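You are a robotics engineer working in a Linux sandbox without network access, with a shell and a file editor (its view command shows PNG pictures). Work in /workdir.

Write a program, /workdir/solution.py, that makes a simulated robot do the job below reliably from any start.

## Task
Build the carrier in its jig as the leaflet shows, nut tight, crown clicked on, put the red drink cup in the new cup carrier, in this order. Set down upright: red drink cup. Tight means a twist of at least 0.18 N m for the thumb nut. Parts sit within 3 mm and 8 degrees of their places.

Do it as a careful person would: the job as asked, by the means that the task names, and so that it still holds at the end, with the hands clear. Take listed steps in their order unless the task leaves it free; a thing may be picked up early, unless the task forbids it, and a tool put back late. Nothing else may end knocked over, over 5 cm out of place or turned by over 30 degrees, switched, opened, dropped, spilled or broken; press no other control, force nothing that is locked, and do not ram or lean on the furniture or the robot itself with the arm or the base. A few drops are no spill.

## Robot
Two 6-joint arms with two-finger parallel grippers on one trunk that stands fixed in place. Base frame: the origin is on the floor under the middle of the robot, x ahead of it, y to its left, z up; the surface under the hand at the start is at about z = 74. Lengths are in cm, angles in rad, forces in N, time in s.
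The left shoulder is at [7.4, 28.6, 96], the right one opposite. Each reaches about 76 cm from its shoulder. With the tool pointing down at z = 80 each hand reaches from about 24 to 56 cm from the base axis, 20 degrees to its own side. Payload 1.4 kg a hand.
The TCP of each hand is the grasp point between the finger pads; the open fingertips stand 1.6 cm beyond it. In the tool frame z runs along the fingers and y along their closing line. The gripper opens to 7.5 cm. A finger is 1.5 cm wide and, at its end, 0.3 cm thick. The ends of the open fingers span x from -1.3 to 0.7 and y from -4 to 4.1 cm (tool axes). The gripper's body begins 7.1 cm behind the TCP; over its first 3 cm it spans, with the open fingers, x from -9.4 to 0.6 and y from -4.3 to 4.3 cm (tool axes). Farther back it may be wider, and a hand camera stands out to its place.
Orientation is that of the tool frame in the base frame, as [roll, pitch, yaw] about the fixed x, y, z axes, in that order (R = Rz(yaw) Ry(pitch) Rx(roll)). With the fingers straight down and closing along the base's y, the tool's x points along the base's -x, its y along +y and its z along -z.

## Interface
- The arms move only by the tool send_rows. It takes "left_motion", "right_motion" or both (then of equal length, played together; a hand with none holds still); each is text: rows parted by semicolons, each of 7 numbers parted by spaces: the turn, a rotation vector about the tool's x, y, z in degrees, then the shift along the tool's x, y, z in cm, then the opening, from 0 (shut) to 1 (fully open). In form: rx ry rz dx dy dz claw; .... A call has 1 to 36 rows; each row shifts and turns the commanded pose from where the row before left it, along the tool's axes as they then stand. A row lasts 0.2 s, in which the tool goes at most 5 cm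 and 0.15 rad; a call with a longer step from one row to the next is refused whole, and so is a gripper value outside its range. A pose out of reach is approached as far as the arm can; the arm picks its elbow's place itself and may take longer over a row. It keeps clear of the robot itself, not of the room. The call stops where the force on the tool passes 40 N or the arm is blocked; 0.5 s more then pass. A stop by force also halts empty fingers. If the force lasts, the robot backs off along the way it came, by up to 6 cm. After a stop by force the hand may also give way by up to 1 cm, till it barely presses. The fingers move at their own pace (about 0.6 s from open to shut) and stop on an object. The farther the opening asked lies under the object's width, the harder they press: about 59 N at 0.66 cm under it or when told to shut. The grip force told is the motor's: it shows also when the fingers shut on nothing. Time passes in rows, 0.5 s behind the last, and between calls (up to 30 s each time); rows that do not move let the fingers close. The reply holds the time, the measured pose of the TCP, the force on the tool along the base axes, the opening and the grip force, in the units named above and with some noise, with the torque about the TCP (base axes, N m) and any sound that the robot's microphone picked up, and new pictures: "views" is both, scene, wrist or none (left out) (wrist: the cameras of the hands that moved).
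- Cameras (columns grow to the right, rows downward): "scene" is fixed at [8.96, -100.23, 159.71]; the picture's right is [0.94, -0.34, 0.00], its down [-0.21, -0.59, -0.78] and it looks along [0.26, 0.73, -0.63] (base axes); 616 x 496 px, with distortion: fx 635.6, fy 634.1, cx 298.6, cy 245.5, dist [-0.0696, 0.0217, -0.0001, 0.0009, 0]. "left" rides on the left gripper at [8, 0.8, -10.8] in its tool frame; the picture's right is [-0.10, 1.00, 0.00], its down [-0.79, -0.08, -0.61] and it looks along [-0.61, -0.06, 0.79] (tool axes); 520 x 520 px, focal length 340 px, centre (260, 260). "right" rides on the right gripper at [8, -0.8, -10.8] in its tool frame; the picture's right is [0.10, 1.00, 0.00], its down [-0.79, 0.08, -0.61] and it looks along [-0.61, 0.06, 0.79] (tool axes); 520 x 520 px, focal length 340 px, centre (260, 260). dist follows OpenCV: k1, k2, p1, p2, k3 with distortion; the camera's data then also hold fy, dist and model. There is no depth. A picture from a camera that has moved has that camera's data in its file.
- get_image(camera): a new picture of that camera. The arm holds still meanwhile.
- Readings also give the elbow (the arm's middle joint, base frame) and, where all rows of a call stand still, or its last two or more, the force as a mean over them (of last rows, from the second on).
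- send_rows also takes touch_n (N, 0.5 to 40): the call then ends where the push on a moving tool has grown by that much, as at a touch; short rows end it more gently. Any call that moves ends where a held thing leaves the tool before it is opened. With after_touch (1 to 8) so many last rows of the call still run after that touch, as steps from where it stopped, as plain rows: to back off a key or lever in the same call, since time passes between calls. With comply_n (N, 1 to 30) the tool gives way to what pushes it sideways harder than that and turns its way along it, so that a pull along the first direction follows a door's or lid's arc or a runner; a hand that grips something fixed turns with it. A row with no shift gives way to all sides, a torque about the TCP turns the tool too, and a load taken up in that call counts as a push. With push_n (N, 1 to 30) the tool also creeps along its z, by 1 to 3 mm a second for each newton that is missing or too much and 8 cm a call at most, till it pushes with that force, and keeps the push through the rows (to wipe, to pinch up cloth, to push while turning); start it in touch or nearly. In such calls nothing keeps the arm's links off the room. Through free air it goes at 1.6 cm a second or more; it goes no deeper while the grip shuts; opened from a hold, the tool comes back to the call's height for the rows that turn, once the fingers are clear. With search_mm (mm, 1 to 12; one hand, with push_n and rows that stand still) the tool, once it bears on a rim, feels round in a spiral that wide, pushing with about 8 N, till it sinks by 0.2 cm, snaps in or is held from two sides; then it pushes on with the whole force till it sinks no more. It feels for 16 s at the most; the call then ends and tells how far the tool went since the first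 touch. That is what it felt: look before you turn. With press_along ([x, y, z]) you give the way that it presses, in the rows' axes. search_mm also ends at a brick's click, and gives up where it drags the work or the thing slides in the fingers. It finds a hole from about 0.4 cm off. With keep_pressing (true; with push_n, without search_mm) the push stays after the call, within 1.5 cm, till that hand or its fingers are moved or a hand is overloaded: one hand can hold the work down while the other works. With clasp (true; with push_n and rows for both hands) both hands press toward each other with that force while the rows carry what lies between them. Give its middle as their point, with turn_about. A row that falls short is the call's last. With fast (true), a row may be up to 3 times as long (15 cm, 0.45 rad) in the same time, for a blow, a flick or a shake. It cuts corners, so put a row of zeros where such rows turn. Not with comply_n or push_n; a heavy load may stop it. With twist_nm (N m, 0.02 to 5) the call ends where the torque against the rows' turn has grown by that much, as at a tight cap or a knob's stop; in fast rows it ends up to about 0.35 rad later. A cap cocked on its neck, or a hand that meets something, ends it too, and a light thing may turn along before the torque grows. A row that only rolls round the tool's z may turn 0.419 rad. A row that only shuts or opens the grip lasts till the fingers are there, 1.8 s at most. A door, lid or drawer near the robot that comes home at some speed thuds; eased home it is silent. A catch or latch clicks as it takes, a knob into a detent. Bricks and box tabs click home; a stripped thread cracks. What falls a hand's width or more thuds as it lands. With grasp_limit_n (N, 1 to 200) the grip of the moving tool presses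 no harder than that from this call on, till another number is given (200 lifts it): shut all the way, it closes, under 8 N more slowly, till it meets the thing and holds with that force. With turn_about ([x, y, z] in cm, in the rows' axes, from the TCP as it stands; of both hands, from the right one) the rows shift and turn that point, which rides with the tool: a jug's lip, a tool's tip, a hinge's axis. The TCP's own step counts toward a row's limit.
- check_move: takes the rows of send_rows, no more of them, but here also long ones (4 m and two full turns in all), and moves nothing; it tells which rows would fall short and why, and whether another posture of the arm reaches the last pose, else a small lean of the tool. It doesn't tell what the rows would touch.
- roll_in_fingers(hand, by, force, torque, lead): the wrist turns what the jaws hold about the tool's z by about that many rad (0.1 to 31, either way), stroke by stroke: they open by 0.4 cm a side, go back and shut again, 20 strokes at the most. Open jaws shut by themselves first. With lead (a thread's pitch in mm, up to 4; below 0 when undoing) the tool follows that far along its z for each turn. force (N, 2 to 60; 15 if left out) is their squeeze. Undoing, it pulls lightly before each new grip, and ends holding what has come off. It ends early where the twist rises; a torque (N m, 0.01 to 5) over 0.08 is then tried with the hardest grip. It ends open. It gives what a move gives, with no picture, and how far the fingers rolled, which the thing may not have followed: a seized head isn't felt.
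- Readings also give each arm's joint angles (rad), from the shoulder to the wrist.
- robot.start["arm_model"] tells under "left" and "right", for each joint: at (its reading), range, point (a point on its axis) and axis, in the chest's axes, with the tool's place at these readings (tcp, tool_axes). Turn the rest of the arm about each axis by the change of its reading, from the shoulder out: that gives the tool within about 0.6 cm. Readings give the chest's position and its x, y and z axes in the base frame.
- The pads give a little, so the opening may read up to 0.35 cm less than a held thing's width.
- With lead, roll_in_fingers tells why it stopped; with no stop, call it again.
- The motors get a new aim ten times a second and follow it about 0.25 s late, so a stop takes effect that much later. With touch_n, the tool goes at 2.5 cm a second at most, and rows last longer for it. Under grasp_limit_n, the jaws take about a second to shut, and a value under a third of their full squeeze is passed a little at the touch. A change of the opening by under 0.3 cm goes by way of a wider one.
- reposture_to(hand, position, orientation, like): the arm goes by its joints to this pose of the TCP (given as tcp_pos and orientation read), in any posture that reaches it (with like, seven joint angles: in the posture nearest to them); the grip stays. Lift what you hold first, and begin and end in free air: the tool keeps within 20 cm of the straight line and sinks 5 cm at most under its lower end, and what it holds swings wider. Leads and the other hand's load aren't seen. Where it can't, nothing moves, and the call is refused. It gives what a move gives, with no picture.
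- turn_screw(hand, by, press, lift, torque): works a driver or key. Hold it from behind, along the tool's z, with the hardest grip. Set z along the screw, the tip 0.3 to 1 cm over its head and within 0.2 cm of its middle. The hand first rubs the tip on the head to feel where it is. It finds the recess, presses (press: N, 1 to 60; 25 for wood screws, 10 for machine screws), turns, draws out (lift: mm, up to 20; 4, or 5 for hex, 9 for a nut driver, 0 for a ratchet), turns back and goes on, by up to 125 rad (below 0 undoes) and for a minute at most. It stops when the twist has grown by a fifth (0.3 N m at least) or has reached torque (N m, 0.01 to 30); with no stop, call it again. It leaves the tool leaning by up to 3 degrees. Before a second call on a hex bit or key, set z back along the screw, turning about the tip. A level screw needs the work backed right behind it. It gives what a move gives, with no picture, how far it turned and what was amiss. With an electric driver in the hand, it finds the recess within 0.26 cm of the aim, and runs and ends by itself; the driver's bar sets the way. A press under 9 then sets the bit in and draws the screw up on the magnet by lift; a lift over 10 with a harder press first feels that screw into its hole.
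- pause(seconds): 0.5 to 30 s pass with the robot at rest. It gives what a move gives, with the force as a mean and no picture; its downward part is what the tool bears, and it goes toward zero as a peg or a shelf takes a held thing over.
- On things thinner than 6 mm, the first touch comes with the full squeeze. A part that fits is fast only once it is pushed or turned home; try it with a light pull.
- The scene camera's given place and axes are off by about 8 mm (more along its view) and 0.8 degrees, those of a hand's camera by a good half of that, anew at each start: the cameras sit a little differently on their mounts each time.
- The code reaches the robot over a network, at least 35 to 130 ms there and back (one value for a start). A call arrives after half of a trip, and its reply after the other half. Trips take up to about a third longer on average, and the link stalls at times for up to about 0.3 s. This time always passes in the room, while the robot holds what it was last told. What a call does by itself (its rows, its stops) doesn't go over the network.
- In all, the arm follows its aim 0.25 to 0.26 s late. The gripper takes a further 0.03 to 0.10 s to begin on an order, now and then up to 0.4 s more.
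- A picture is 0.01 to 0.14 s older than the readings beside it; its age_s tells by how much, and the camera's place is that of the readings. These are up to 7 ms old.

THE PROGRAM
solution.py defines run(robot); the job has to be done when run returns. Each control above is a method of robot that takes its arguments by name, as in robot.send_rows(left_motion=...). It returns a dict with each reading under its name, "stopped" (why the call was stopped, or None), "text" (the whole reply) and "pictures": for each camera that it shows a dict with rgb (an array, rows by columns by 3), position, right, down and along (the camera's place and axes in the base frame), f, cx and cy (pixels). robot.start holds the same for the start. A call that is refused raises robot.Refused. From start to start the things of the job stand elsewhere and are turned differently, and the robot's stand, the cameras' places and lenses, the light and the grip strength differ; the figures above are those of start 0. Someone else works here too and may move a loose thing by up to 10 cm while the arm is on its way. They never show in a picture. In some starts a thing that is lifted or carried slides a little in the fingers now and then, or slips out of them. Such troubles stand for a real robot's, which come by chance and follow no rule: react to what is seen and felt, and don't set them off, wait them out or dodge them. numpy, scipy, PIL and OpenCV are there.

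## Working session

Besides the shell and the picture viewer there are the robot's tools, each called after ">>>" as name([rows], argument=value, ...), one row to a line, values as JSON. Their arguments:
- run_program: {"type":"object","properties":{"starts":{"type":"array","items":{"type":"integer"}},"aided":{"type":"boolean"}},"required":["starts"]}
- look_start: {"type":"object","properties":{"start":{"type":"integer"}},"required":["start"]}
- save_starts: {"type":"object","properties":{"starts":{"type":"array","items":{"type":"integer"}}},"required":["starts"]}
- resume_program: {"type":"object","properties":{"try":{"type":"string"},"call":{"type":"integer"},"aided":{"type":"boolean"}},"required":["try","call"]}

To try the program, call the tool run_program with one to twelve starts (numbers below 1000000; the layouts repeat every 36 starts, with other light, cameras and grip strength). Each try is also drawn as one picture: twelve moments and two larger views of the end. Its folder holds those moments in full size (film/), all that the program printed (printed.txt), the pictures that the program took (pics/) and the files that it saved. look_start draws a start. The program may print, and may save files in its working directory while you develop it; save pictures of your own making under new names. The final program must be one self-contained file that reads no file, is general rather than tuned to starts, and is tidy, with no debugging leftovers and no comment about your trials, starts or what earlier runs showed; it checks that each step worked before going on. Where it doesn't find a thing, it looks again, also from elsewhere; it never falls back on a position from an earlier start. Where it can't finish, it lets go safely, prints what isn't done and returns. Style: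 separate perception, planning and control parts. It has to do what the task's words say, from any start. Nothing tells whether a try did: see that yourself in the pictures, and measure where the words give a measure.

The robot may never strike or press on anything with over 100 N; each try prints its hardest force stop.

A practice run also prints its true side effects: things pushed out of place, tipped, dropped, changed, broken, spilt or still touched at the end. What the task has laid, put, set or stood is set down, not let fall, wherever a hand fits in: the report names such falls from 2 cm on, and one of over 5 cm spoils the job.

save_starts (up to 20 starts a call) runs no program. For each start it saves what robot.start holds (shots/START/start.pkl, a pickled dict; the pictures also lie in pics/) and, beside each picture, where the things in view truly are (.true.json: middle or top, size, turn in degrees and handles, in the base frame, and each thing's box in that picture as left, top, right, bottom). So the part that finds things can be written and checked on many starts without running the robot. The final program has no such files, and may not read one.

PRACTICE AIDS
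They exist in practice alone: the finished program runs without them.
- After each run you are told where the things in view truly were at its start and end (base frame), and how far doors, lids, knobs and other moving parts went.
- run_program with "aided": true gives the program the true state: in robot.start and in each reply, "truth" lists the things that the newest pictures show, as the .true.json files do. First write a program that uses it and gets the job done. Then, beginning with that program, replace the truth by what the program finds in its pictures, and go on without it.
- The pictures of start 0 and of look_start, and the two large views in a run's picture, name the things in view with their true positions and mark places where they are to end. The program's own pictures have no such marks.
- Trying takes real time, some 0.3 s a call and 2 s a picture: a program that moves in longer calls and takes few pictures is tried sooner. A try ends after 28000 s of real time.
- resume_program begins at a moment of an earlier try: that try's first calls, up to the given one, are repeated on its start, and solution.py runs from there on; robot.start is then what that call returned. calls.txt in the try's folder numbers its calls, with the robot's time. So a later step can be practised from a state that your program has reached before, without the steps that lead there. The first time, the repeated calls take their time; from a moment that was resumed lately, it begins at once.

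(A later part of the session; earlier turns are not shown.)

```bash
cd /workdir; cat src/60_arm.py
```

```text
# ======================================================================================
# Control: one soft arm
# ======================================================================================

class Trouble(Exception):
    """A step did not work as planned."""


class Arm:
    """Drives an arm by its joints. Friction makes each joint stop short of its aim, so the aim leads by that lag."""

    LAG = np.array([0.35, 1.35, 0.9, 1.35, 0.95, 0.8]) * DEG
    STIFFNESS = np.array([80, 80, 80, 10, 10, 10.0])

    def __init__(self, robot, estimate, planner, hand):
        self.robot, self.estimate, self.planner, self.hand = robot, estimate, planner, hand
        self.kinematics = estimate.kinematics[hand]
        self.aim, self.bearing, self.sure = self.kinematics.zero, np.zeros(6), False
        self.lag = {1: self.LAG.copy(), -1: self.LAG.copy()}
        self.opening, self.snaps = FULL_OPENING, 0
        self.note(robot.start)

    @property
    def joints(self):
        return self.estimate.joints[self.hand]

    @property
    def tool(self):
        return self.estimate.tool(self.hand)

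    def note(self, reply):
        self.reply = reply
        self.snaps += any(sound in str(reply.get("heard")) for sound in ("snap", "click"))
        self.width, self.force = reply[f"{self.hand}_width"], np.array(reply[f"{self.hand}_force"])
        self.torque = np.array(reply[f"{self.hand}_torque"])
        self.estimate.moved(self.hand, np.array(reply[f"{self.hand}_joint angles"])[Kinematics.JOINTS])

    def call(self, control, **arguments):
        """Use one of the robot's controls. Where that is cut short, the robot's aim is no longer known."""
        try:
            self.note(getattr(self.robot, control)(**arguments))
            why = self.reply["stopped"] or self.shortfall()
        except self.robot.Refused as refusal:
            why = str(refusal)
        if why:
            self.aim, self.bearing, self.sure = self.joints, np.zeros(6), False
            self.planner.margin += 0.4 * ("robot's body" in why)
            raise Trouble(why)

    def shortfall(self):
        """What the robot tells of rows that it could not reach, unless they were only off by a slight turn."""
        told = " ".join(str(text) for key, text in self.reply.items() if "out of reach" in key)
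        misses = np.array(re.findall(r"short by ([\d.]+) cm and ([\d.]+) rad", told), float)
        self.sure = self.sure and not told
        return None if len(misses) and (misses < (0.15, 0.08)).all() else told

    def send(self, aims, openings=None, **options):
        """Play joint aims, one a row."""
        openings = [self.opening] * len(aims) if openings is None else openings
        rows, last = [], self.kinematics.forward(self.aim)
        for aim, opening in zip(aims, openings):
            aim = np.clip(aim, self.kinematics.low + [0, 0, 0.27, 0, 0, 0] + 0.004, self.kinematics.high - 0.004)
            twist = twist_between(last, self.kinematics.forward(aim))
            count = int(max(np.linalg.norm(twist[:3]) / 0.125, np.linalg.norm(twist[3:]) / 4.1)) + 1
            for share in np.arange(1, count + 1) / count:
                tool = self.kinematics.forward(self.aim + share * (aim - self.aim))
                step, last = inverse(last) @ tool, tool
                numbers = [*rotvec(step) / DEG, *step[:3, 3], np.clip(opening / FULL_OPENING, 0, 1)]
                rows.append(" ".join(f"{number:.5f}" for number in numbers))
            self.aim, self.opening = aim, opening
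        for first in range(0, len(rows), 36):
            self.call("send_rows", **{f"{self.hand}_motion": ";".join(rows[first:first + 36])}, **options)

    def anchor(self):
        """Make the robot's aim known again, by sending it to where the arm is. Only in free air."""
        self.aim = np.clip(self.joints, self.kinematics.low + 0.02, self.kinematics.high - 0.02)
        tool = self.kinematics.forward(self.aim)
        self.call("reposture_to", hand=self.hand, position=tool[:3, 3].tolist(), like=np.insert(self.aim, 2, 0).tolist(),
                  orientation=Rotation.from_matrix(tool[:3, :3]).as_euler("xyz").tolist())
        self.sure = True

    def lead(self, path, least=0.1 * DEG):
        """The aims that draw the joints along a path, and the way that each joint last goes."""
        at, aim, way, aims = self.joints.copy(), self.aim - self.bearing, np.zeros(6), []
        for joints in path:
            for sign in (1, -1):
                going = sign * (joints - at) > least
                aim[going], at[going], way[going] = (joints + sign * self.lag[sign])[going], joints[going], sign
            aims.append(aim.copy())
        return aims, way

    def spring(self, joints, press):
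        """How far beyond the springy joints to aim, so that the fingertips bear down with this force."""
        tip = apply(self.kinematics.forward(joints), TIP)
        return -press * self.kinematics.jacobian(joints, tip)[5] / 100 / self.STIFFNESS

    def follow(self, path, hold=0, learn=True, press=0.0):
        """Go along joint readings, one a row. The hand bears down by press until its next move."""
        if not np.isfinite(path).all():
            raise Trouble("a pose is out of reach")
        before = self.joints
        aims, way = self.lead(path)
        if press:
            aims = [aim + self.spring(joints, press) for aim, joints in zip(aims, path)]
        self.bearing = self.spring(path[-1], press)
        self.send(aims + aims[-1:] * hold)
        if learn:
            for sign in (1, -1):
                seen = np.clip(sign * (self.aim - self.joints), -0.3 * DEG, 2.2 * self.LAG + 0.3 * DEG)
                moved = (way == sign) & (abs(self.joints - before) > 0.2 * DEG)
                self.lag[sign][moved] += 0.6 * (seen - self.lag[sign])[moved]
                stuck = (way == sign) & ~moved
                self.lag[sign][stuck] = np.minimum(self.lag[sign] + 0.08 * DEG, 2.2 * self.LAG + 0.3 * DEG)[stuck]

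    def paced(self, path, speed):
        """The path thinned out to rows of about speed cm, with a gentle start and end."""
        path = np.vstack([self.joints, path])
        tools = [self.kinematics.forward(joints) for joints in path]
        twists = np.array([twist_between(a, b) for a, b in zip(tools, tools[1:])])
        lengths = np.maximum(np.linalg.norm(twists[:, 3:], axis=1), 28 * np.linalg.norm(twists[:, :3], axis=1)) + 1e-6
        ways = unit(twists[:, 3:])
        corners = np.r_[0, (ways[1:] * ways[:-1]).sum(1) < 0.7] * (lengths > 0.1)
        along = np.r_[0, np.cumsum(lengths + 0.8 * speed * corners)]
        phase = np.linspace(0, 1, int(1.25 * along[-1] / speed) + 3)[1:]
        marks = along[-1] * (phase - 0.25 * np.sin(2 * np.pi * phase) / (2 * np.pi))
        return np.array([np.interp(marks, along, column) for column in path.T]).T

    def travel(self, goal, speed=3.0):
        """Go to a tool pose over whatever lies between."""
        if not self.sure:
            self.anchor()
        path = self.planner.route(self.hand, goal, max(self.width, self.opening))
        if path is None:
            raise Trouble("there is no free way")
        self.follow(self.paced(path, speed), hold=1)

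    def slide(self, goal, speed=1.0, learn=True):
        """Go straight to a tool pose."""
        path = self.planner.line(self.hand, self.tool, goal, 0.5)
        if not np.isfinite(path).all():
            raise Trouble("a pose is out of reach")
        self.follow(self.paced(path, speed), hold=2, learn=learn)

    def step(self, goal, learn=True):
        self.follow(self.estimate.readings(self.hand, goal)[None], hold=2, learn=learn)

    def miss(self, goal, point):
        """From where the goal has a point of the tool to where that point is."""
        return apply(self.tool, point) - apply(goal, point)

    def creep(self, goal, point, tolerance, tries=3):
        """Come down on a pose in short steps, so that no joint turns back, until a point of the tool is on its mark."""
        for attempt in range(tries):
            for rise in (0.9, 0.6, 0.35, 0.15, 0.0)[attempt == 0:]:
                self.step(shifted(goal, rise * Z))
            log("   creep", self.miss(goal, point) * 10)  #D
            if np.linalg.norm(self.miss(goal, point)[:2]) < tolerance:
                return

    def touch_down(self, goal):
        """Go down through a pose until something bears the tool or its load. False if nothing does, down to the table."""
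        self.slide(shifted(goal, 0.3 * Z), speed=0.6)
        for depth in np.arange(0.1, apply(goal, TIP)[2] - TABLE + 1.8, 0.25):
            self.step(shifted(goal, -depth * Z), learn=False)
            if self.miss(goal, TIP)[2] + depth > 0.6:
                return True
        return False

    def grip(self, opening, force=200):
        if self.bearing.any():
            self.follow(self.joints[None], hold=1, learn=False)
        self.send([self.aim], [opening], grasp_limit_n=force)

    def grasp(self, thing):
        """Shut the fingers on a thing; lightly on the cup, whose thin wall would dent."""
        self.grip(0, 12 if thing.name == "cup" else 200)

    def push(self, force):
        """Bear down on the fingertips with this much more force."""
        more = self.spring(self.joints, force)
        self.send([self.aim + share * more for share in (0.25, 0.5, 0.75, 1, 1, 1)])

    def picture(self):
        self.send([self.aim], views="wrist")
        return Picture(self.reply["pictures"][self.hand], self.hand, self.width)


class Winder:
    """Turns the thumb nut with the fingertips of one hand. A spin tells how the hand is turned about the stud."""

    def __init__(self, arm, nut, move):
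        self.arm, self.nut, self.grip, self.idle = arm, nut, move.grip, []

    def goal(self, spin, rise=0.0):
        return pose(self.nut.pose[:3, 3] + rise * Z, rot(spin * Z)) @ self.grip.tool

    def take(self, spin, force):
        """Centre the open fingers on the nut and shut them."""
        for tolerance in (0.18, 0.18, 0.4, 0.4):
            if np.linalg.norm(self.arm.miss(self.goal(spin), TIP)) > tolerance:
                self.arm.step(self.goal(spin))
        log("  take", self.arm.miss(self.goal(spin), TIP) * 10)  #D
        self.arm.grip(0, force)
        if abs(self.arm.width - self.grip.width) > 0.5:
            raise Trouble("the fingers missed the nut")

    def turn(self, first, last, press):
        """Turn while bearing down. Tells the twist against the turn at its end, over what the nut's free run takes."""
        arm, spins = self.arm, np.linspace(first, last, int(abs(first - last) / (7 * DEG)) + 2)
        spins = spins[1:] if arm.bearing.any() else np.r_[first, spins]
        path = arm.estimate.readings(arm.hand, np.array([self.goal(spin, -0.1) for spin in spins]))
        arm.follow(path, hold=1, learn=False, press=press)
        log("  twist", last / DEG, arm.torque[2], (arm.aim - arm.joints)[5] / DEG, arm.width, arm.force, arm.miss(self.goal(last), TIP) * 10)  #D
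        return np.sign(first - last) * arm.torque[2] - (np.median(self.idle) if len(self.idle) > 2 else 0.08)

    def run(self, first, last, press):
        """A quick stroke of the free nut."""
        twist = self.turn(first, last, press)
        self.idle.append(self.arm.torque[2])
        return twist

    def wind(self, first, last, press, limit):
        """A stroke in short steps, which ends where the twist reaches a limit. Tells the twist."""
        way, spin, twist, loaded = np.sign(last - first), first, 0.0, 0.0
        while way * (last - spin) > 0 and loaded < 25 * DEG and twist < limit:
            step = 8 * DEG if twist < 0.07 else max((limit - twist) / 8, 1.5 * DEG)
            twist, spin, loaded = self.turn(spin, spin + way * step, press), spin + way * step, loaded + step * (twist >= 0.15)
        return twist
```

```bash
cd /workdir; cat src/40_estimate.py src/30_vision.py
```

```text
# ======================================================================================
# Perception: one Kalman filter for the arms' errors and the places of all things
# ======================================================================================

@dataclass(eq=False)
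class Thing:
    """pose is in the base frame, or in the tool frame while a hand holds the thing."""
    name: str
    shape: Shape
    slots: slice
    pose: np.ndarray = None
    holder: str = None
    sightings: int = 0
    misses: int = 0
    built: bool = False
    fell: bool = False
    last: np.ndarray = None

    @property
    def kind(self):
        return self.name.rstrip(" 12")


class Estimate:
    """The joints read a little wrong: by an offset, by their play, and by an error that wanders."""

    OFFSET, PLAY, WANDER, BASE, MOUNT = slice(0, 6), slice(6, 12), slice(12, 18), slice(18, 21), slice(21, 27)
    WANDER_SIZE = 0.13 * DEG
    ARM_SPREAD = np.r_[np.array([1.2, 1.5, 2, 2.5, 2.5, 2.5]) * DEG, [0.08 * DEG] * 6, [WANDER_SIZE] * 6,
                       1.2, 1.2, 0.8, [0.4 * DEG] * 3, 0.4, 0.3, 0.5]
    NAMES = ("jig", "sole", "shell", "ballast", "crown", "cup", "magnet 1", "magnet 2", "washer", "nut",
             "sole board", "crown board")

    def __init__(self, start):
        size = len(self.ARM_SPREAD)
        self.kinematics = {hand: Kinematics(start, hand) for hand in HANDS}
        self.slots = {hand: np.arange(size) + i * size for i, hand in enumerate(HANDS)}
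        self.errors = {hand: np.zeros(size) for hand in HANDS}
        self.joints = {hand: self.kinematics[hand].zero for hand in HANDS}
        self.side = {hand: np.zeros(6) for hand in HANDS}
        self.things = {}
        for i, name in enumerate(self.NAMES):
            first = 2 * size + 6 * i
            self.things[name] = Thing(name, SHAPES[name.rstrip(" 12")], slice(first, first + 6))
        self.covariance = np.diag(np.r_[self.ARM_SPREAD, self.ARM_SPREAD, np.ones(6 * len(self.NAMES))] ** 2)
        for hand in HANDS:
            self.errors[hand][self.PLAY] = -np.array([0.1, 0.05, 0.05, 0.05, 0.1, 0.1]) * DEG

    def __getitem__(self, name):
        return self.things[name]

    def known(self):
        return [thing for thing in self.things.values() if thing.pose is not None]

    def load(self, hand):
        return next((thing for thing in self.known() if thing.holder == hand), None)

    # ---- the arms

    def moved(self, hand, joints):
        travel = joints - self.joints[hand]
        self.joints[hand] = joints
        self.side[hand] = np.clip(self.side[hand] + travel / (0.12 * DEG), -1, 1)
        kept = np.exp(-(abs(travel) + 0.3 * abs(travel).max()) / (8 * DEG) - 0.01)
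        slots = self.slots[hand][self.WANDER]
        self.errors[hand][self.WANDER] *= kept
        self.covariance[slots] *= kept[:, None]
        self.covariance[:, slots] *= kept
        self.covariance[slots, slots] += (1 - kept ** 2) * self.WANDER_SIZE ** 2
        slots = self.slots[hand][self.OFFSET]
        self.covariance[slots, slots] += abs(travel).mean() * (0.1 * DEG) ** 2

    def joint_error(self, hand):
        errors = self.errors[hand]
        return errors[self.OFFSET] + errors[self.PLAY] * self.side[hand] + errors[self.WANDER]

    def tool(self, hand, joints=None):
        """Where the tool truly is at these readings (left out: the newest)."""
        joints = self.joints[hand] if joints is None else joints
        return shifted(self.kinematics[hand].forward(joints + self.joint_error(hand)), self.errors[hand][self.BASE])

    def readings(self, hand, tools):
        """What the joints read when the tool truly has this pose (or these poses)."""
        return self.kinematics[hand].solve(shifted(tools, -self.errors[hand][self.BASE])) - self.joint_error(hand)

    def mount(self, hand):
        return nudged(camera_mount(hand), self.errors[hand][self.MOUNT])

    def camera(self, hand):
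        return self.tool(hand) @ self.mount(hand)

    def place(self, thing):
        return self.tool(thing.holder) @ thing.pose if thing.holder else thing.pose

    # ---- how the filter's errors turn and shift a point

    def tool_rows(self, hand, point):
        rows, slots = np.zeros((6, len(self.covariance))), self.slots[hand]
        joints = self.kinematics[hand].jacobian(self.joints[hand] + self.joint_error(hand),
                                                point - self.errors[hand][self.BASE])
        rows[:, slots[self.OFFSET]] = rows[:, slots[self.WANDER]] = joints
        rows[:, slots[self.PLAY]] = joints * self.side[hand]
        rows[3:, slots[self.BASE]] = np.eye(3)
        return rows

    def camera_rows(self, hand, point):
        rows, turn = self.tool_rows(hand, point), self.tool(hand)[:3, :3]
        lever = skew(point - self.camera(hand)[:3, 3])
        rows[:, self.slots[hand][self.MOUNT]] = np.block([[turn, np.zeros((3, 3))], [-lever @ turn, turn]])
        return rows

    def thing_rows(self, thing):
        if thing.holder:
            rows = self.tool_rows(thing.holder, self.place(thing)[:3, 3])
            rows[:, thing.slots] = np.kron(np.eye(2), self.tool(thing.holder)[:3, :3])
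        else:
            rows = np.zeros((6, len(self.covariance)))
            rows[:, thing.slots] = np.eye(6)
        return rows

    def doubt(self, rows):
        return rows @ self.covariance @ rows.T

    # ---- updates

    def correct(self, change):
        self.covariance = (self.covariance + self.covariance.T) / 2
        for hand in HANDS:
            self.errors[hand] += change[self.slots[hand]]
        for thing in self.known():
            thing.pose = nudged(thing.pose, change[thing.slots])

    def absorb(self, rows, root, fit):
        gain = np.linalg.solve(root, rows @ self.covariance).T
        self.covariance -= gain @ (np.eye(6) - fit.spread) @ gain.T
        self.correct(gain @ fit.steps)

    def impose(self, rows, change, spread, wary=True):
        """Take in that rows @ errors = change, give or take spread, unless that is far-fetched."""
        total = self.doubt(rows) + np.diag(np.square(spread))
        if wary and change @ np.linalg.solve(total, change) > 16 + 2 * len(change):
            return False
        gain = np.linalg.solve(total, rows @ self.covariance).T
        self.covariance -= gain @ total @ gain.T
        self.correct(gain @ change)
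        return True

    def set(self, thing, place, spread):
        """Begin anew with a thing."""
        thing.pose, thing.holder, thing.sightings, thing.misses = place, None, 0, 0
        self.covariance[thing.slots] = self.covariance[:, thing.slots] = 0
        self.loosen(thing, spread)

    def forget(self, thing):
        thing.last, thing.fell = self.place(thing), thing.fell or thing.holder is not None
        thing.pose, thing.holder, thing.built = None, None, False

    def loosen(self, thing, spread):
        self.covariance[thing.slots, thing.slots] += np.diag(np.square(spread))

    def jostle(self, sideways, turn, tilt=0.0):
        """What is built may have shifted, turned and tilted in the jig, all as one."""
        ways = np.zeros((len(self.covariance), 6))
        for thing in self.known():
            if thing.built:
                ways[thing.slots] = np.eye(6)
                ways[thing.slots][3:, :3] = -skew((thing.pose - self["sole"].pose)[:3, 3])
        ways *= [tilt, tilt, turn, sideways, sideways, 5 * tilt]
        self.covariance += ways @ ways.T

    def relative_rows(self, thing, base):
        lever = np.eye(6)
        lever[3:, :3] = -skew(self.place(thing)[:3, 3] - base.pose[:3, 3])
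        return self.thing_rows(thing) - lever @ self.thing_rows(base)

    def hand_over(self, thing, holder):
        """From now on the thing rides with that hand, or with None stays where it is."""
        place, rows = self.place(thing), self.thing_rows(thing)
        if holder:
            tool = self.tool(holder)
            rows = np.kron(np.eye(2), tool[:3, :3].T) @ (rows - self.tool_rows(holder, place[:3, 3]))
            place = inverse(tool) @ place
        change = np.eye(len(self.covariance))
        change[thing.slots] = rows
        self.covariance = change @ self.covariance @ change.T
        thing.pose, thing.holder = place, holder


# ======================================================================================
# Perception: pictures, and fitting a shape's edges to them
# ======================================================================================

def sample(image, at):
    at = at.astype(np.float32)
    return cv2.remap(image, at[..., 0], at[..., 1], cv2.INTER_LINEAR, borderMode=cv2.BORDER_REPLICATE)


def ramp(value, low, high):
    return np.clip((value - low) / (high - low), 0, 1)


class Picture:
    """A hand camera's picture, white-balanced on the grey gripper that it always shows."""

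    def __init__(self, data, hand, width):
        self.hand, self.width, self.rgb = hand, width, data["rgb"]
        self.focal, self.centre = data["f"], np.array([data["cx"], data["cy"]]) - 0.5
        rgb = self.rgb.astype(np.float32)
        self.colours = cv2.GaussianBlur(rgb, (0, 0), 0.7)
        grey = np.median(cv2.blur(rgb[-80:-10, 130:-130], (7, 7)).reshape(-1, 3), 0) + 1
        balanced = cv2.GaussianBlur(rgb, (0, 0), 1.0) * (grey[1] / grey)
        logs = np.log(balanced + 8)
        self.red, self.blue = logs[..., 0] - logs[..., 1], logs[..., 2] - logs[..., 1]
        self.light = np.log(self.colours.mean(2) + 15)
        self.grain = np.percentile(np.linalg.norm(np.diff(cv2.blur(self.colours, (1, 3)), axis=1), axis=2), 40)
        self.tones, self.fields = {}, {}
        self.free = np.ones(rgb.shape[:2], np.uint8)

    def project(self, camera, points):
        local = (points - camera[:3, 3]) @ camera[:3, :3]
        return local[..., :2] / np.maximum(local[..., 2:], 0.5) * self.focal + self.centre

    def on_level(self, camera, pixel, z):
        """The point at height z that shows at a pixel; None above the horizon."""
        ray = camera[:3, :3] @ np.r_[(pixel - self.centre) / self.focal, 1]
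        return camera[:3, 3] + ray * (z - camera[2, 3]) / ray[2] if ray[2] < -0.2 else None

    def mask_gripper(self, mount):
        hidden = np.zeros_like(self.free)
        for finger in finger_contours(self.hand, self.width):
            pad = finger[3, 1]
            root = [(0.55, pad, -1.0), (0.6, pad, -7.0), (-6.0, pad, -5.0), finger[0] * [1, 1.12, 1.3]]
            for points in (np.vstack([finger[1:6], root[:1]]), np.vstack([finger[[0, 1, 5, 6]], root])):
                cv2.fillConvexPoly(hidden, cv2.convexHull(self.project(mount, points).astype(np.int32)), 1)
        hidden[int(self.project(mount, np.array([-4.4, 0, -2.9]))[1]):] = 1
        self.free = 1 - cv2.dilate(hidden, np.ones((7, 7), np.uint8))
        self.free[:4] = self.free[:, :4] = self.free[:, -4:] = 0

    def mask_deck(self, camera):
        pixels = np.indices(self.free.shape)[::-1].transpose(1, 2, 0)
        rays = np.dstack([(pixels - self.centre) / self.focal, np.ones(self.free.shape)]) @ camera[:3, :3].T
        self.free[behind_deck(camera[:3, 3], rays, 0.35)] = 0

    def shows(self, pixels):
        index = np.clip(np.round(pixels), 0, len(self.free) - 1).astype(int)
        return self.free[index[..., 1], index[..., 0]] > 0

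    def tone(self, name):
        """A map that is high inside a thing of that tone; a step of one is a clear edge."""
        if name not in self.tones:
            red, blue = self.red, self.blue
            self.tones[name] = {
                "blue": lambda: ramp(blue - red, 0.25, 0.6),
                "green": lambda: ramp(np.minimum(-red, -blue), 0.15, 0.5),
                "red": lambda: ramp(red + np.minimum(blue + 0.3, 0), 0.3, 0.8),
                "drink": lambda: ramp(red + np.minimum(blue + 0.25, 0), 0.12, 0.42),
                "brown": lambda: ramp(np.minimum(2 * red, -blue), 0.08, 0.27) * ramp(red - blue, 1.0, 0.8),
                "gold": lambda: ramp(-blue, 0.3, 0.75) * ramp(red, -0.15, 0.0) * ramp(red + blue, -0.1, -0.4),
                "dark": lambda: -5 * self.light,
                "light": lambda: 7 * self.light,
                "any": lambda: 7 * self.light,
            }[name]().astype(np.float32)
        return self.tones[name]

    def field(self, name):
        """The direction in which a tone falls, near clear edges, spread over a few pixels."""
        if name not in self.fields:
            smooth = cv2.GaussianBlur(self.tone(name), (0, 0), 1.5)
            slope = np.dstack([cv2.Sobel(smooth, cv2.CV_32F, *order) for order in ((1, 0), (0, 1))]) / -8
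            self.fields[name] = slope / np.sqrt((slope ** 2).sum(2, keepdims=True) + 0.06 ** 2) * self.free[..., None]
        return self.fields[name]

    def blobs(self, name):
        """Middle and area of each patch of a colour."""
        mask = ((self.tone(name) > 0.6) & (self.free > 0)).astype(np.uint8)
        count, _, stats, middles = cv2.connectedComponentsWithStats(mask)
        return [(middles[i], stats[i, cv2.CC_STAT_AREA]) for i in range(1, count)]

    def border(self, name):
        """The pixels round the largest patch of a colour, with its dents filled."""
        mask = (self.tone(name) > 0.5).astype(np.uint8)
        patches = cv2.findContours(mask, cv2.RETR_EXTERNAL, cv2.CHAIN_APPROX_NONE)[0]
        if not patches:
            return []
        filled = cv2.fillConvexPoly(np.zeros_like(mask), cv2.convexHull(max(patches, key=cv2.contourArea)), 1)
        return cv2.findContours(filled, cv2.RETR_EXTERNAL, cv2.CHAIN_APPROX_NONE)[0][0][:, 0]


class Edges:
    """Points on the edges that a camera should see of something, and how they lie in its picture.

    A weight below zero marks the rim of a hole."""

    def __init__(self, picture, camera, contours, place, blockers=(), masked=True):
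        contours = [c for c in contours if len(c[0]) and c[3] != "none"]
        points = apply(place, np.vstack([c[0] for c in contours]))
        tangents, outward = (np.vstack([c[i] for c in contours]) @ place[:3, :3].T for i in (1, 2))
        tones, weights = (np.concatenate([[c[i]] * len(c[0]) for c in contours]) for i in (3, 4))
        pixels = picture.project(camera, points)
        along = unit(picture.project(camera, points + 0.01 * tangents) - pixels)
        normals = np.c_[along[:, 1], -along[:, 0]]
        normals *= np.where(((picture.project(camera, points + 0.01 * outward) - pixels) * normals).sum(1) < 0, -1, 1)[:, None]
        keep = picture.shows(pixels) if masked else (abs(pixels - picture.centre) < picture.centre - 4).all(1)
        for shape, where in blockers:
            local = inverse(where)
            ahead, eye = apply(local, points), apply(local, camera[:3, 3])
            for solid in shape.solids:
                keep &= solid.clear or ~solid.hides(ahead, eye)
        self.picture, self.camera, self.origin = picture, camera, place[:3, 3]
        self.share = abs(weights[keep]).sum() / abs(weights).sum()
        self.points, self.pixels, self.normals = points[keep], pixels[keep], normals[keep]
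        self.tones, self.weights, self.outer = tones[keep], abs(weights[keep]), weights[keep] > 0.5

    def join(self, others, origin):
        for name in ("points", "pixels", "normals", "tones", "weights", "outer"):
            setattr(self, name, np.concatenate([getattr(edges, name) for edges in [self, *others]]))
        self.origin = origin
        return self

    def slopes(self):
        """Pixels along each normal per turn and shift of the thing, and per blur that swells it."""
        local = apply(inverse(self.camera), self.points)
        pull = np.c_[self.normals, -(self.normals * local[:, :2]).sum(1) / local[:, 2]] / local[:, 2:]
        pull = self.picture.focal * pull @ self.camera[:3, :3].T
        return np.c_[np.cross(self.points - self.origin, pull), pull, self.outer]

    def scan(self, shifts, limit=70):
        """How well the picture agrees with the edges, for each of many shifts in space."""
        pick = np.unique(np.linspace(0, len(self.points) - 1, limit).astype(int))
        moved = (self.points[pick, None] + shifts).astype(np.float32)
        pixels, total = self.picture.project(self.camera.astype(np.float32), moved), 0
        for tone in set(self.tones[pick]):
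            rows = self.tones[pick] == tone
            field = sample(self.picture.field(tone), pixels[rows])
            normals = self.normals[pick][rows].astype(np.float32)
            agree = field[..., 0] * normals[:, :1] + field[..., 1] * normals[:, 1:]
            agree = agree * agree * agree
            total = total + self.weights[pick][rows] @ (abs(agree) if tone == "any" else np.maximum(agree, -0.2))
        return total / self.weights[pick].sum()

    def measure(self, reach):
        """Distance along each normal to the likeliest edge in the picture, and how clear that is."""
        steps = np.arange(-np.ceil(reach) - 2.5, np.ceil(reach) + 2.6, 0.5)
        line = self.pixels[:, None] + steps[:, None] * self.normals[:, None]
        aside = np.c_[-self.normals[:, 1], self.normals[:, 0]][:, None]
        left, middle, right = (sample(self.picture.colours, line + k * aside) for k in (-1.2, 0, 1.2))
        profile = (left + middle + right) / 3
        rise = np.linalg.norm(profile[:, 5:-3] - profile[:, 3:-5], axis=2)
        slant = np.linalg.norm(left - right, axis=2)[:, 4:-4] / 2.4
        clear = rise ** 2 / (rise ** 2 + (1.5 + 2.5 * self.picture.grain) ** 2 + 3 * slant ** 2)
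        for tone in set(self.tones) - {"any"}:
            rows = self.tones == tone
            values = sample(self.picture.tone(tone), line[rows])
            clear[rows] *= ramp(values[:, :-8] - values[:, 8:], 0, 0.5)
        clear[:, 1:-1] *= (rise[:, 1:-1] >= rise[:, 2:]) & (rise[:, 1:-1] >= rise[:, :-2])
        clear[:, [0, -1]] = 0
        steps = steps[4:-4]
        best = np.clip((clear * (rise + 5) ** 0.4 * np.exp(-(steps / reach) ** 2)).argmax(1), 1, len(steps) - 2)
        rows = np.arange(len(best))
        before, peak, after = (rise[rows, best + k] for k in (-1, 0, 1))
        fine = np.clip(0.5 * (before - after) / np.minimum(before - 2 * peak + after, -1e-6), -1, 1)
        return steps[best] + 0.5 * fine, clear[rows, best]


@dataclass
class Fit:
    """A fitted twist, as a multiple of the prior's root, with what is left of the prior's spread."""
    steps: np.ndarray
    spread: np.ndarray
    twist: np.ndarray
    support: float
    share: float

    @property
    def surprise(self):
        return self.steps @ self.steps

    @property
    def merit(self):
        return self.support + 0.2 * self.share - 0.005 * self.surprise


def fit_edges(edges_at, root):
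    """Find the twist that lays edges_at(twist) on the picture; root is a root of its prior covariance."""
    edges = edges_at(np.zeros(6))
    if len(edges.points) < 8:
        return None
    sight = edges.points.mean(0) - edges.camera[:3, 3]
    across = np.linalg.svd(sight[None])[2][1:]
    pixel = np.linalg.norm(sight) / edges.picture.focal
    pull = across @ np.c_[-skew(edges.points.mean(0) - edges.origin), np.eye(3)] @ root
    spread = pull @ pull.T + (0.3 * pixel) ** 2 * np.eye(2)
    gain = pull.T @ np.linalg.inv(spread)
    slopes = edges.slopes()[:, :6] @ root
    reach = np.clip(2.5 + 2 * np.sqrt((slopes @ (np.eye(6) - gain @ pull) * slopes).sum(1).mean()), 3, 14)
    extent, starts = min(3.5 * np.sqrt(np.linalg.eigvalsh(spread)[-1]), 3.0), [np.zeros(2)]
    if extent > 3 * pixel:
        line = np.linspace(-extent, extent, min(int(extent / pixel) * 2 + 1, 41))
        shifts = grid(line, line)
        score, starts = edges.scan(shifts @ across) - 0.008 * (shifts @ np.linalg.inv(spread) * shifts).sum(1), []
        floor = score.max() - 0.25
        while len(starts) < 3 and score.max() > floor:
            starts.append(shifts[score.argmax()])
            score[np.linalg.norm(shifts - starts[-1], axis=1) < 4.5 * pixel] = -9
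    best = None
    for start in starts:
        fit = refine(edges_at, root, np.r_[gain @ start, 0], reach)
        if fit and (best is None or fit.merit > best.merit):
            best = fit
        if best and best.support > 0.88:
            break
    return best


def refine(edges_at, root, steps, reach):
    """Gauss-Newton with a narrowing search. The seventh step is how much blur swells the thing."""
    scale = np.block([[root, np.zeros((6, 1))], [np.zeros((1, 6)), 0.25]])
    while True:
        edges = edges_at(root @ steps[:6])
        if len(edges.points) < 8:
            return None
        offsets, clear = edges.measure(reach)
        slopes = edges.slopes() @ scale
        wanted = offsets + slopes[:, :6] @ steps[:6]
        trust = edges.weights * clear * min(1, 60 / len(offsets)) / max(0.4, reach / 8) ** 2
        for width in (reach, reach / 2, reach / 3):
            weights = trust / (1 + ((wanted - slopes @ steps) / width) ** 2) ** 2
            information = np.eye(7) + slopes.T @ (slopes * weights[:, None])
            steps = np.linalg.solve(information, slopes.T @ (weights * wanted))
        if reach < 2.3:
            break
        reach = max(0.7 * reach, 2.0)
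    fits = (abs(wanted - slopes @ steps) < 1.1) * ramp(clear, 0.1, 0.5)
    weights = edges.weights ** 2
    return Fit(steps[:6], np.linalg.inv(information)[:6, :6], root @ steps[:6],
               fits @ weights / weights.sum(), edges.share)
```

```bash
cd /workdir; cat src/45_sight.py
```

```text
# ======================================================================================
# Perception: following known things and finding the others
# ======================================================================================

class Sight:
    """Reads pictures into the estimate."""

    SUPPORT = {"sole": 0.6, "crown": 0.55, "cup": 0.55, "nut": 0.55, "jig": 0.58, "sole board": 0.8, "crown board": 0.8}

    def __init__(self, estimate):
        self.estimate, self.shown = estimate, []

    def read(self, picture, empty=False):
        """Follow all known things. Tells for each whether it is at its place; None if it is out of view."""
        if empty:
            self.calibrate(picture)
        picture.mask_gripper(self.estimate.mount(picture.hand))
        picture.mask_deck(self.estimate.camera(picture.hand))
        self.align(picture)
        seen = {thing: self.follow(picture, thing) for thing in self.estimate.known()}
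        self.shown = [thing for thing, there in seen.items() if there]
        for thing, there in seen.items():
            if there is not None:
                thing.misses = 0 if there else thing.misses + 1
        return seen

    def edges(self, picture, thing, place, solids=None):
        estimate = self.estimate
        camera = estimate.camera(picture.hand)
        eye = apply(inverse(place), camera[:3, 3])
        contours = [contour for solid in solids or thing.shape.solids for contour in solid.contours(eye)]
        blockers, ray = [(thing.shape, place)], unit(camera[:3, 3] - place[:3, 3])
        for other in estimate.known():
            where = estimate.place(other)
            apart = np.linalg.norm(np.cross(where[:3, 3] - place[:3, 3], ray))
            if other is not thing and not other.shape.flat and \
                    apart < 1.4 * (thing.shape.radius + other.shape.radius) + other.shape.height:
                blockers.append((other.shape, where))
        return Edges(picture, camera, contours, place, blockers)

    def in_view(self, picture, thing):
        place = self.estimate.place(thing)
        local = apply(inverse(self.estimate.camera(picture.hand)), place[:3, 3])
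        return (abs(local[:2]).max() < 0.8 * local[2] + 1.5 * thing.shape.radius and np.linalg.norm(local) < 62
                and self.edges(picture, thing, place).share > 0.2)

    def floor(self, picture, point, radius):
        """The covariance of what one fit gets wrong however many edges it has."""
        sight = point - self.estimate.camera(picture.hand)[:3, 3]
        pixel = np.linalg.norm(sight) / picture.focal
        floor = np.diag([(0.6 * pixel / radius) ** 2] * 3 + [(0.2 * pixel) ** 2] * 3)
        floor[3:, 3:] += np.outer(sight, sight) * (0.2 * pixel / radius) ** 2
        return floor

    def calibrate(self, picture):
        """Find from the empty fingers' contours how the camera sits on its hand."""
        estimate, hand, contours = self.estimate, picture.hand, []
        for finger in finger_contours(hand, picture.width):
            middle = finger[[1, 2, 5]].mean(0)
            for a, b, count in zip(finger, finger[1:], (12, 10, 2, 4, 8, 8)):
                points = a + (np.arange(count)[:, None] + 0.5) / count * (b - a)
                out = (a + b) / 2 - middle if count < 5 else np.sign(middle[1]) * (1 if a[0] > 0 else -1) * Y
                contours.append((points, np.tile(b - a, (count, 1)), np.tile(out, (count, 1)), "dark", 1.0))
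        tool, camera = estimate.tool(hand), estimate.camera(hand)
        rows = estimate.tool_rows(hand, tool[:3, 3]) - estimate.camera_rows(hand, tool[:3, 3])
        root = np.linalg.cholesky(estimate.doubt(rows) + self.floor(picture, tool[:3, 3], 4.0))
        fit = fit_edges(lambda twist: Edges(picture, camera, contours, nudged(tool, twist), masked=False), root)
        if fit and fit.support > 0.6 and fit.surprise < 30:
            estimate.absorb(rows, root, fit)

    def align(self, picture):
        """Set the camera roughly right on all large things at once, so that none is mistaken alone."""
        estimate = self.estimate
        things = [thing for thing in estimate.known() if thing.shape.radius > 4 and not thing.holder
                  and not thing.misses and self.in_view(picture, thing)]
        if len(things) < 2:
            return
        origin = things[0].pose[:3, 3]
        rows = estimate.thing_rows(things[0]) - estimate.camera_rows(picture.hand, origin)
        if not things[0].shape.period:
            rows[2] = estimate.thing_rows(estimate["jig"])[2] - estimate.camera_rows(picture.hand, origin)[2]

        def edges_at(twist):
            move = nudged(pose(origin), twist) @ pose(-origin)
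            first, *others = [self.edges(picture, thing, move @ thing.pose) for thing in things]
            return first.join(others, origin + twist[3:])

        fit = fit_edges(edges_at, np.linalg.cholesky(2 * estimate.doubt(rows) + self.floor(picture, origin, 5.0)))
        if fit and fit.support > 0.5:
            estimate.impose(rows, fit.twist, [0.4 * DEG] * 3 + [0.12] * 3, wary=False)

    def match(self, picture, thing):
        estimate = self.estimate
        place = estimate.place(thing)
        rows = estimate.thing_rows(thing) - estimate.camera_rows(picture.hand, place[:3, 3])
        root = np.linalg.cholesky(estimate.doubt(rows) + self.floor(picture, place[:3, 3], thing.shape.radius))
        return rows, root, fit_edges(lambda twist: self.edges(picture, thing, nudged(place, twist)), root)

    def convincing(self, thing, fit):
        return fit is not None and fit.support > self.SUPPORT.get(thing.name, 0.65) and fit.surprise < 28

    def follow(self, picture, thing):
        if thing.name == "cup" and thing.holder == picture.hand:
            return self.follow_drink(picture, thing)
        if not self.in_view(picture, thing):
            return None
        rows, root, fit = self.match(picture, thing)
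        if thing.name == "sole" and not (thing.built or thing.holder) and fit and self.orient(picture, thing, fit):
            rows, root, fit = self.match(picture, thing)
        if fit is None or fit.share < 0.2:
            return None
        if not self.convincing(thing, fit) and fit.share > 0.45:
            before = self.estimate.covariance.copy()
            self.estimate.loosen(thing, [1.5 * DEG] * 3 + [0.2] * 3)
            rows, root, wider = self.match(picture, thing)
            if self.convincing(thing, wider) and wider.support > min(fit.support + 0.1, 0.8):
                fit = wider
            else:
                self.estimate.covariance = before
        if self.convincing(thing, fit):
            self.estimate.absorb(rows, root, fit)
            thing.sightings += 1
            if not (thing.built or thing.holder or thing.shape.flat):
                self.rest(thing)
            return True
        place = self.estimate.place(thing)
        near = np.linalg.norm((place - self.estimate.camera(picture.hand))[:3, 3]) < 30 + 6 * thing.shape.radius
        return False if fit.share > 0.45 and near and (thing.holder or not self.grazes(picture, place)) else None

    def follow_drink(self, picture, cup):
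        """Of the clear cup in a hand only the level round of its drink shows well; its size tells how far off it is."""
        estimate, place, camera = self.estimate, self.estimate.place(cup), self.estimate.camera(picture.hand)
        middle, eye = apply(place, DRINK_LEVEL * Z), camera[:3, 3]
        points = [picture.on_level(camera, pixel, middle[2]) for pixel in picture.border(cup.shape.colour)]
        if len(points) < 200 or any(point is None for point in points):
            return False
        points = np.array(points)[:, :2]
        centre = np.linalg.lstsq(np.c_[2 * points, np.ones(len(points))], (points ** 2).sum(1), rcond=None)[0][:2]
        radii = np.linalg.norm(points - centre, axis=1)
        seen = eye + (np.r_[centre, middle[2]] - eye) * DRINK_RADIUS / radii.mean()
        rows = np.c_[-skew(middle - place[:3, 3]), np.eye(3)] @ estimate.thing_rows(cup)
        rows -= estimate.camera_rows(picture.hand, middle)[3:]
        return bool(radii.std() < 0.07 * radii.mean() and estimate.impose(rows, seen - middle, [0.08, 0.08, 0.17]))

    def grazes(self, picture, place):
        """Whether the camera is so low that a thing at this place would show against the room."""
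        return unit((self.estimate.camera(picture.hand) - place)[:3, 3])[2] < 0.33

    def orient(self, picture, thing, fit):
        """A round thing's narrow key is easily mistaken, so try it at all headings. True if another is better."""
        place, keys = nudged(thing.pose, fit.twist), [s for s in thing.shape.solids if not s.outline.radius]
        turns, scores = np.arange(0, 360, 2) * DEG, []
        for turn in turns:
            edges = self.edges(picture, thing, place @ pose(turn=rot(turn * Z)), keys)
            offsets, clear = edges.measure(2.5) if len(edges.points) else (0, np.zeros(0))
            scores.append(edges.weights @ (clear * np.exp(-(offsets / 1.8) ** 2) - 0.3))
        best = int(np.argmax(scores))
        log("    orient", round(turns[best] / DEG), scores[best], scores[0])  #D
        if scores[best] < max(scores[-1], *scores[:2]) + 1.5:
            return False
        self.estimate.loosen(thing, [0, 0, 2 * DEG, 0.1, 0.1, 0])
        thing.pose = thing.pose @ pose(turn=rot(turns[best] * Z + fit.twist[2] * Z))
        return True

    def rest(self, thing):
        """A loose thing that seems to rest flat on the table or a board is taken to do so."""
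        estimate, shape, levels = self.estimate, thing.shape, [TABLE]
        for other in estimate.known():
            point = apply(inverse(other.pose), thing.pose[:3, 3]) * [1, 1, 0]
            if other.built and gap(other.pose, thing.pose) < other.shape.radius + shape.radius:
                return
            if other.shape.flat and other.shape.solids[0].depth(point + 0.6 * Z) > -0.3:
                top = TABLE + other.shape.height
                levels = [top, top + {"washer": 0.8, "magnet": -0.8}.get(thing.kind, 0)]
        rows, axis = estimate.thing_rows(thing), thing.pose[:3, 2]
        if shape.waist and abs(axis[2]) < 0.5:
            tilts, slant, foot = np.cross(axis, Z)[None], -axis[2:], thing.pose[2, 3] - shape.radius
        else:
            tilts, slant = np.eye(3)[:2], np.cross(axis, Z)[:2] * np.sign(axis[2])
            foot = thing.pose[2, 3] - shape.height * (axis[2] < 0)
        doubt, misses = np.sqrt(estimate.doubt(rows)[5, 5]), np.array(levels) - foot
        miss, *others = sorted(set(misses), key=abs)
        plain = doubt < 0.25 and abs(miss) < 0.15 + 2 * doubt and all(abs(other) > 0.3 + 3 * doubt for other in others)
        if plain and np.linalg.norm(slant) < 4 * DEG + 0.1 / shape.radius:
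            estimate.impose(np.vstack([tilts @ rows[:3], rows[5]]), np.r_[slant, miss],
                            [0.3 * DEG] * len(slant) + [0.03], wary=False)

    # ---- finding

    def spots(self, picture, thing):
        """Places where the thing may show."""
        camera, shape, spots = self.estimate.camera(picture.hand), thing.shape, []
        if thing.last is not None and shape.radius > 3 and not shape.flat and self.over_jig(thing.last):
            spots = [pose((*thing.last[:2, 3], z), rot(heading(thing.last) * Z))
                     for z in seat_height(thing.name) + np.arange(0.3, 5.0, 1.0) if z < thing.last[2, 3] + 1]
        if not shape.colour:
            return spots + self.scan(picture, thing)
        ranked, middle = [], shape.height * (0.6 if thing.name == "cup" else 0.3)
        for pixel, area in picture.blobs(shape.colour):
            ends = [picture.on_level(camera, pixel, TABLE + middle + z) for z in (7.0, 0.7)]
            if ends[0] is None or np.linalg.norm(ends[1] - camera[:3, 3]) > 52 + shape.radius or area <= 25:
                continue
            for point in self.landings(thing, np.linspace(*ends, 43) - middle * Z):
                size = np.sqrt(area / np.pi) * apply(inverse(camera), point)[2] / picture.focal / shape.radius
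                if (0.35 if shape.radius > 3 else 0.5) < size < 1.9:
                    ranked.append((abs(np.log(size)), *point))
        return spots + [pose(point) for _, *point in sorted(ranked)[:5]]

    def over_jig(self, place):
        jig = self.estimate["jig"]
        return jig.pose is not None and gap(place, jig.pose) < jig.shape.radius + 2

    def landings(self, thing, line):
        """The points of a falling line at which a small stray part would rest on what is built, else its end."""
        inside = np.zeros(len(line), bool)
        if thing.last is not None and thing.shape.radius < 3:
            for other in self.estimate.known():
                for solid in other.shape.solids if other.built else ():
                    inside |= solid.depth(apply(inverse(other.pose), line)) > 0
        return line[1:][inside[1:] & ~inside[:-1]][:3] if inside.any() else line[-1:]

    def sweep(self, picture, thing, trials):
        """Slide the thing's edges from each place by all its shifts. The few poses that agree best with the picture."""
        camera, found, spots = self.estimate.camera(picture.hand), [], []
        for place, shifts in trials:
            if np.linalg.norm((place - camera)[:3, 3]) < 54 and picture.shows(picture.project(camera, place[:3, 3] + shifts[::7])).any():
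                eye = apply(inverse(place), camera[:3, 3])
                contours = [contour for solid in thing.shape.solids for contour in solid.contours(eye)]
                edges = Edges(picture, camera, contours, place, masked=False)
                if edges.share > 0.4:
                    score = edges.scan(shifts, 48) * edges.share ** 0.5
                    found.append((score.max(), shifted(place, shifts[score.argmax()])))
        for score, spot in sorted(found, key=lambda entry: -entry[0]):
            if score > 0.25 and len(spots) < 4 and all(gap(spot, other) > 1.5 for other in spots) and \
                    not self.taken(thing, spot) and not self.covers(picture, thing, spot):
                spots.append(spot)
        return spots

    def scan(self, picture, thing):
        """Search all of the table that the picture shows."""
        shape = thing.shape
        step, tile, z = (0.6, 12.0, TABLE) if shape.flat else (0.35, 7.0, TABLE + 0.8)
        line = np.arange(-tile / 2, tile / 2, step)
        shifts = grid(line, line, 0)
        return self.sweep(picture, thing, [(pose(point, rot(turn * Z)), shifts) for turn in shape.turns(0.9) for point
                                           in grid(np.arange(22, 76, tile), np.arange(-60, 64, tile), z)])

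    def leanings(self, picture, thing):
        """Search round the work for a thing that leans on it: its low side outward, and both sides borne."""
        jig, shape, trials = self.estimate["jig"], thing.shape, []
        rims = np.vstack([apply(other.pose, other.shape.points) for other in self.estimate.known() if other.built] + [[jig.pose[:3, 3]]])
        radii = np.arange(0, 20, 0.1)
        reach = np.hypot(*(rims - jig.pose[:3, 3])[:, :2].T)
        profile = np.where(reach > radii[:, None], rims[:, 2] - TABLE, 0).max(1).clip(jig.shape.height * (radii < 8))
        disc = grid(*[np.linspace(-1, 1, 21)] * 2, 0)
        disc = disc[np.linalg.norm(disc, axis=1) <= 1] * shape.radius
        for tilt in np.arange(12, 61, 6) * DEG:
            under = disc @ rot(tilt * Y).T
            shifts = grid(np.arange(0, 12, 0.3), np.arange(-0.7, 0.8, 0.35), 0)
            rises = np.interp(np.linalg.norm((shifts[:, None] + under)[..., :2], axis=2), radii, profile) - under[:, 2]
            shifts[:, 2] = rises.max(1)
            shifts = shifts[abs(rises[:, disc[:, 0] > 0].max(1) - rises[:, disc[:, 0] < 0].max(1)) < 1.4]
            for side, turn in itertools.product(np.arange(0, 360, 10) * DEG, shape.turns(1.5)) if len(shifts) else ():
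                frame, middle = pose(jig.pose[:3, 3], rot(side * Z)), np.median(shifts, axis=0)
                trials.append((frame @ pose(middle, rot(tilt * Y) @ rot(turn * Z)), (shifts - middle) @ frame[:3, :3].T))
        return self.sweep(picture, thing, trials)

    def guesses(self, thing, spot):
        """Poses in which a thing may rest at a spot, each with its spread."""
        (x, y, z), turn, shape = spot[:3, 3], heading(spot), thing.shape
        tilt, rise = {"cup": (1, 0.4), "crown": (6, 0.6), "washer": (2, 0.7)}.get(thing.kind, (2, 0.6))
        if lean(spot) > 5 * DEG:
            return [(spot, np.array([5 * DEG, 5 * DEG, 10 * DEG if shape.period else 1e-3, 0.3, 0.3, 0.8]))]
        if thing.last is not None and thing.name in ("sole", "ballast", "shell"):
            tilt = 5
        if shape.flat:
            z, tilt, rise = TABLE, 0.1, 0.03
        elif z < TABLE + 1:
            z += {"cup": -0.6, "washer": 0.9}.get(thing.kind, 0)
        else:
            tilt = 7
        sideways = 0.2 * shape.radius if shape.colour else 0.4 if z < TABLE + 1 else 0.8
        spread = np.array([tilt * DEG, tilt * DEG, 8 * DEG if shape.period else 1e-3, sideways, sideways, rise])
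        headings = {"sole": np.arange(-180, 180, 45) * DEG, "jig": np.array([0, -25, 25]) * DEG}.get(thing.kind, [turn])
        found = [(pose((x, y, z), rot(angle * Z)), spread) for angle in headings]
        if shape.waist:
            if not shape.reversible:
                found.append((pose((x, y, z + shape.height), rot(np.pi * X)), spread))
            for angle in np.arange(0, 180 if shape.reversible else 360, 45) * DEG:
                lying = pose((x, y, z + shape.radius), rot(angle * Z) @ rot(np.pi / 2 * Y))
                found.append((lying @ pose(-shape.waist * Z), spread + [0, 0, 14 * DEG, 0, 0, 0]))
        return found

    def overlap(self, picture, thing, place):
        """How well a thing's silhouette and the patch of its colour cover each other."""
        camera, drawn = self.estimate.camera(picture.hand), np.zeros_like(picture.free)
        for solid in thing.shape.solids:
            rims = picture.project(camera, apply(place, np.vstack([solid.rim(z)[0] for z in (solid.bottom, solid.top)])))
            cv2.fillConvexPoly(drawn, cv2.convexHull(np.round(rims).astype(np.int32)), 1)
        near = cv2.dilate(drawn, np.ones((1 + int(0.8 * np.sqrt(drawn.sum())),) * 2, np.uint8)) & picture.free
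        coloured, drawn = picture.tone(thing.shape.colour)[near > 0] > 0.4, drawn[near > 0] > 0
        return (coloured & drawn).sum() / max((coloured | drawn).sum(), 1)

    def covers(self, picture, thing, place):
        """Whether a thing at this place would hide a small coloured part that the picture shows."""
        local = inverse(place)
        eye = apply(local, self.estimate.camera(picture.hand)[:3, 3])
        for other in self.shown:
            if other is not thing and other.built and other.shape.colour and other.shape.radius < 3:
                points = apply(local @ other.pose, other.shape.points)
                if np.any([solid.hides(points, eye) for solid in thing.shape.solids], axis=0).mean() > 0.9:
                    return True
        return False

    def candidates(self, picture, thing, spots):
        """The convincing fits at these spots, best first: (merit, pose, the guess, its spread)."""
        estimate, hand, found = self.estimate, picture.hand, []
        for place, spread in [guess for spot in spots for guess in self.guesses(thing, spot)]:
            if self.taken(thing, place) or self.grazes(picture, place):
                continue
            sight, slide = place[:3, 3] - estimate.camera(hand)[:3, 3], np.eye(6)
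            slide[3:, 3:] = np.outer(sight / min(sight[2], -0.3 * np.linalg.norm(sight)), Z)
            doubt = estimate.doubt(estimate.camera_rows(hand, place[:3, 3])) + np.diag(spread ** 2)
            doubt = slide @ doubt @ slide.T + np.diag(spread ** 2 * [0, 0, 0, 1, 1, 0])
            fit = fit_edges(lambda twist: self.edges(picture, thing, nudged(place, twist)), np.linalg.cholesky(doubt))
            if not self.convincing(thing, fit) or fit.share <= 0.45:
                continue
            fitted, merit = nudged(place, fit.twist), fit.merit
            if thing.shape.waist:
                faint_collar = 0.06 * (fitted[2, 2] < -0.8)
                merit += self.overlap(picture, thing, fitted) - 0.2 * fit.share + faint_collar
            if not self.taken(thing, fitted) and not self.covers(picture, thing, fitted):
                found.append((merit, fitted, place, spread))
        return sorted(found, key=lambda candidate: -candidate[0])

    def adopt(self, picture, thing, fitted, place, spread):
        """Begin anew with a thing at a fitted pose. False if it does not hold up."""
        estimate, resting = self.estimate, [0, 1, 5]
        estimate.set(thing, fitted, [0.5, 0.5, 0.5, 8, 8, 8])
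        rows = estimate.thing_rows(thing) - estimate.camera_rows(picture.hand, fitted[:3, 3])
        estimate.impose(rows, np.zeros(6), [0.1 / thing.shape.radius ** 0.5] * 3 + [0.3, 0.3, 0.3 + 0.5 / thing.shape.radius])
        estimate.impose(estimate.thing_rows(thing)[resting], twist_between(thing.pose, place)[resting], spread[resting])
        if not self.follow(picture, thing):
            thing.pose = None
        return thing.pose is not None

    def find(self, picture, thing):
        """Look for a thing all over the picture. A large one that has left the fingers may lean on the work."""
        found = self.candidates(picture, thing, self.spots(picture, thing))
        if thing.fell and thing.name in ("ballast", "shell", "crown") and not (found and found[0][0] > 0.95):
            found += [entry for entry in self.candidates(picture, thing, self.leanings(picture, thing)) if entry[0] > 0.76]
        return bool(found) and self.adopt(picture, thing, *max(found, key=lambda candidate: candidate[0])[1:])

    def review(self, picture, thing):
        """From nearby, check which way up a part is that may topple."""
        waist, foot = apply(thing.pose, thing.shape.waist * Z), apply(thing.pose, thing.shape.points)[:, 2].min()
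        found = self.candidates(picture, thing, [pose((*waist[:2], foot))])
        likeness = [fitted[:3, 2] @ thing.pose[:3, 2] for _, fitted, *_ in found]
        alike = [merit for (merit, *_), like in zip(found, likeness) if (abs(like) if thing.shape.reversible else like) > 0.9]
        log("    review", [(round(c[0], 2), round(like, 1)) for c, like in zip(found, likeness)][:4])  #D
        if found and found[0][0] > max(alike, default=0) + 0.03:
            self.adopt(picture, thing, *found[0][1:])

    def taken(self, thing, place):
        """Whether a place is off the table or holds another thing. A stray part may lie on what is built."""
        jig = self.estimate["jig"]
        edge = 14 if jig.pose is None or thing is jig else jig.pose[0, 3] - APRON + 0.7 * thing.shape.radius - 3
        if not (edge < place[0, 3] < 78 and abs(place[1, 3]) < 68):
            return True
        stray = thing.last is not None and (thing.shape.radius < 3 or place[2, 3] > seat_height(thing.name) - 0.6)
        for other in self.estimate.known():
            beneath = other.built and stray and other.shape is not thing.shape
            if other is not thing and not other.holder and not beneath and other.shape.flat == thing.shape.flat and \
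                    gap(place, other.pose) < 0.75 * (other.shape.radius + thing.shape.radius) + 0.3:
                return True
        return False
```

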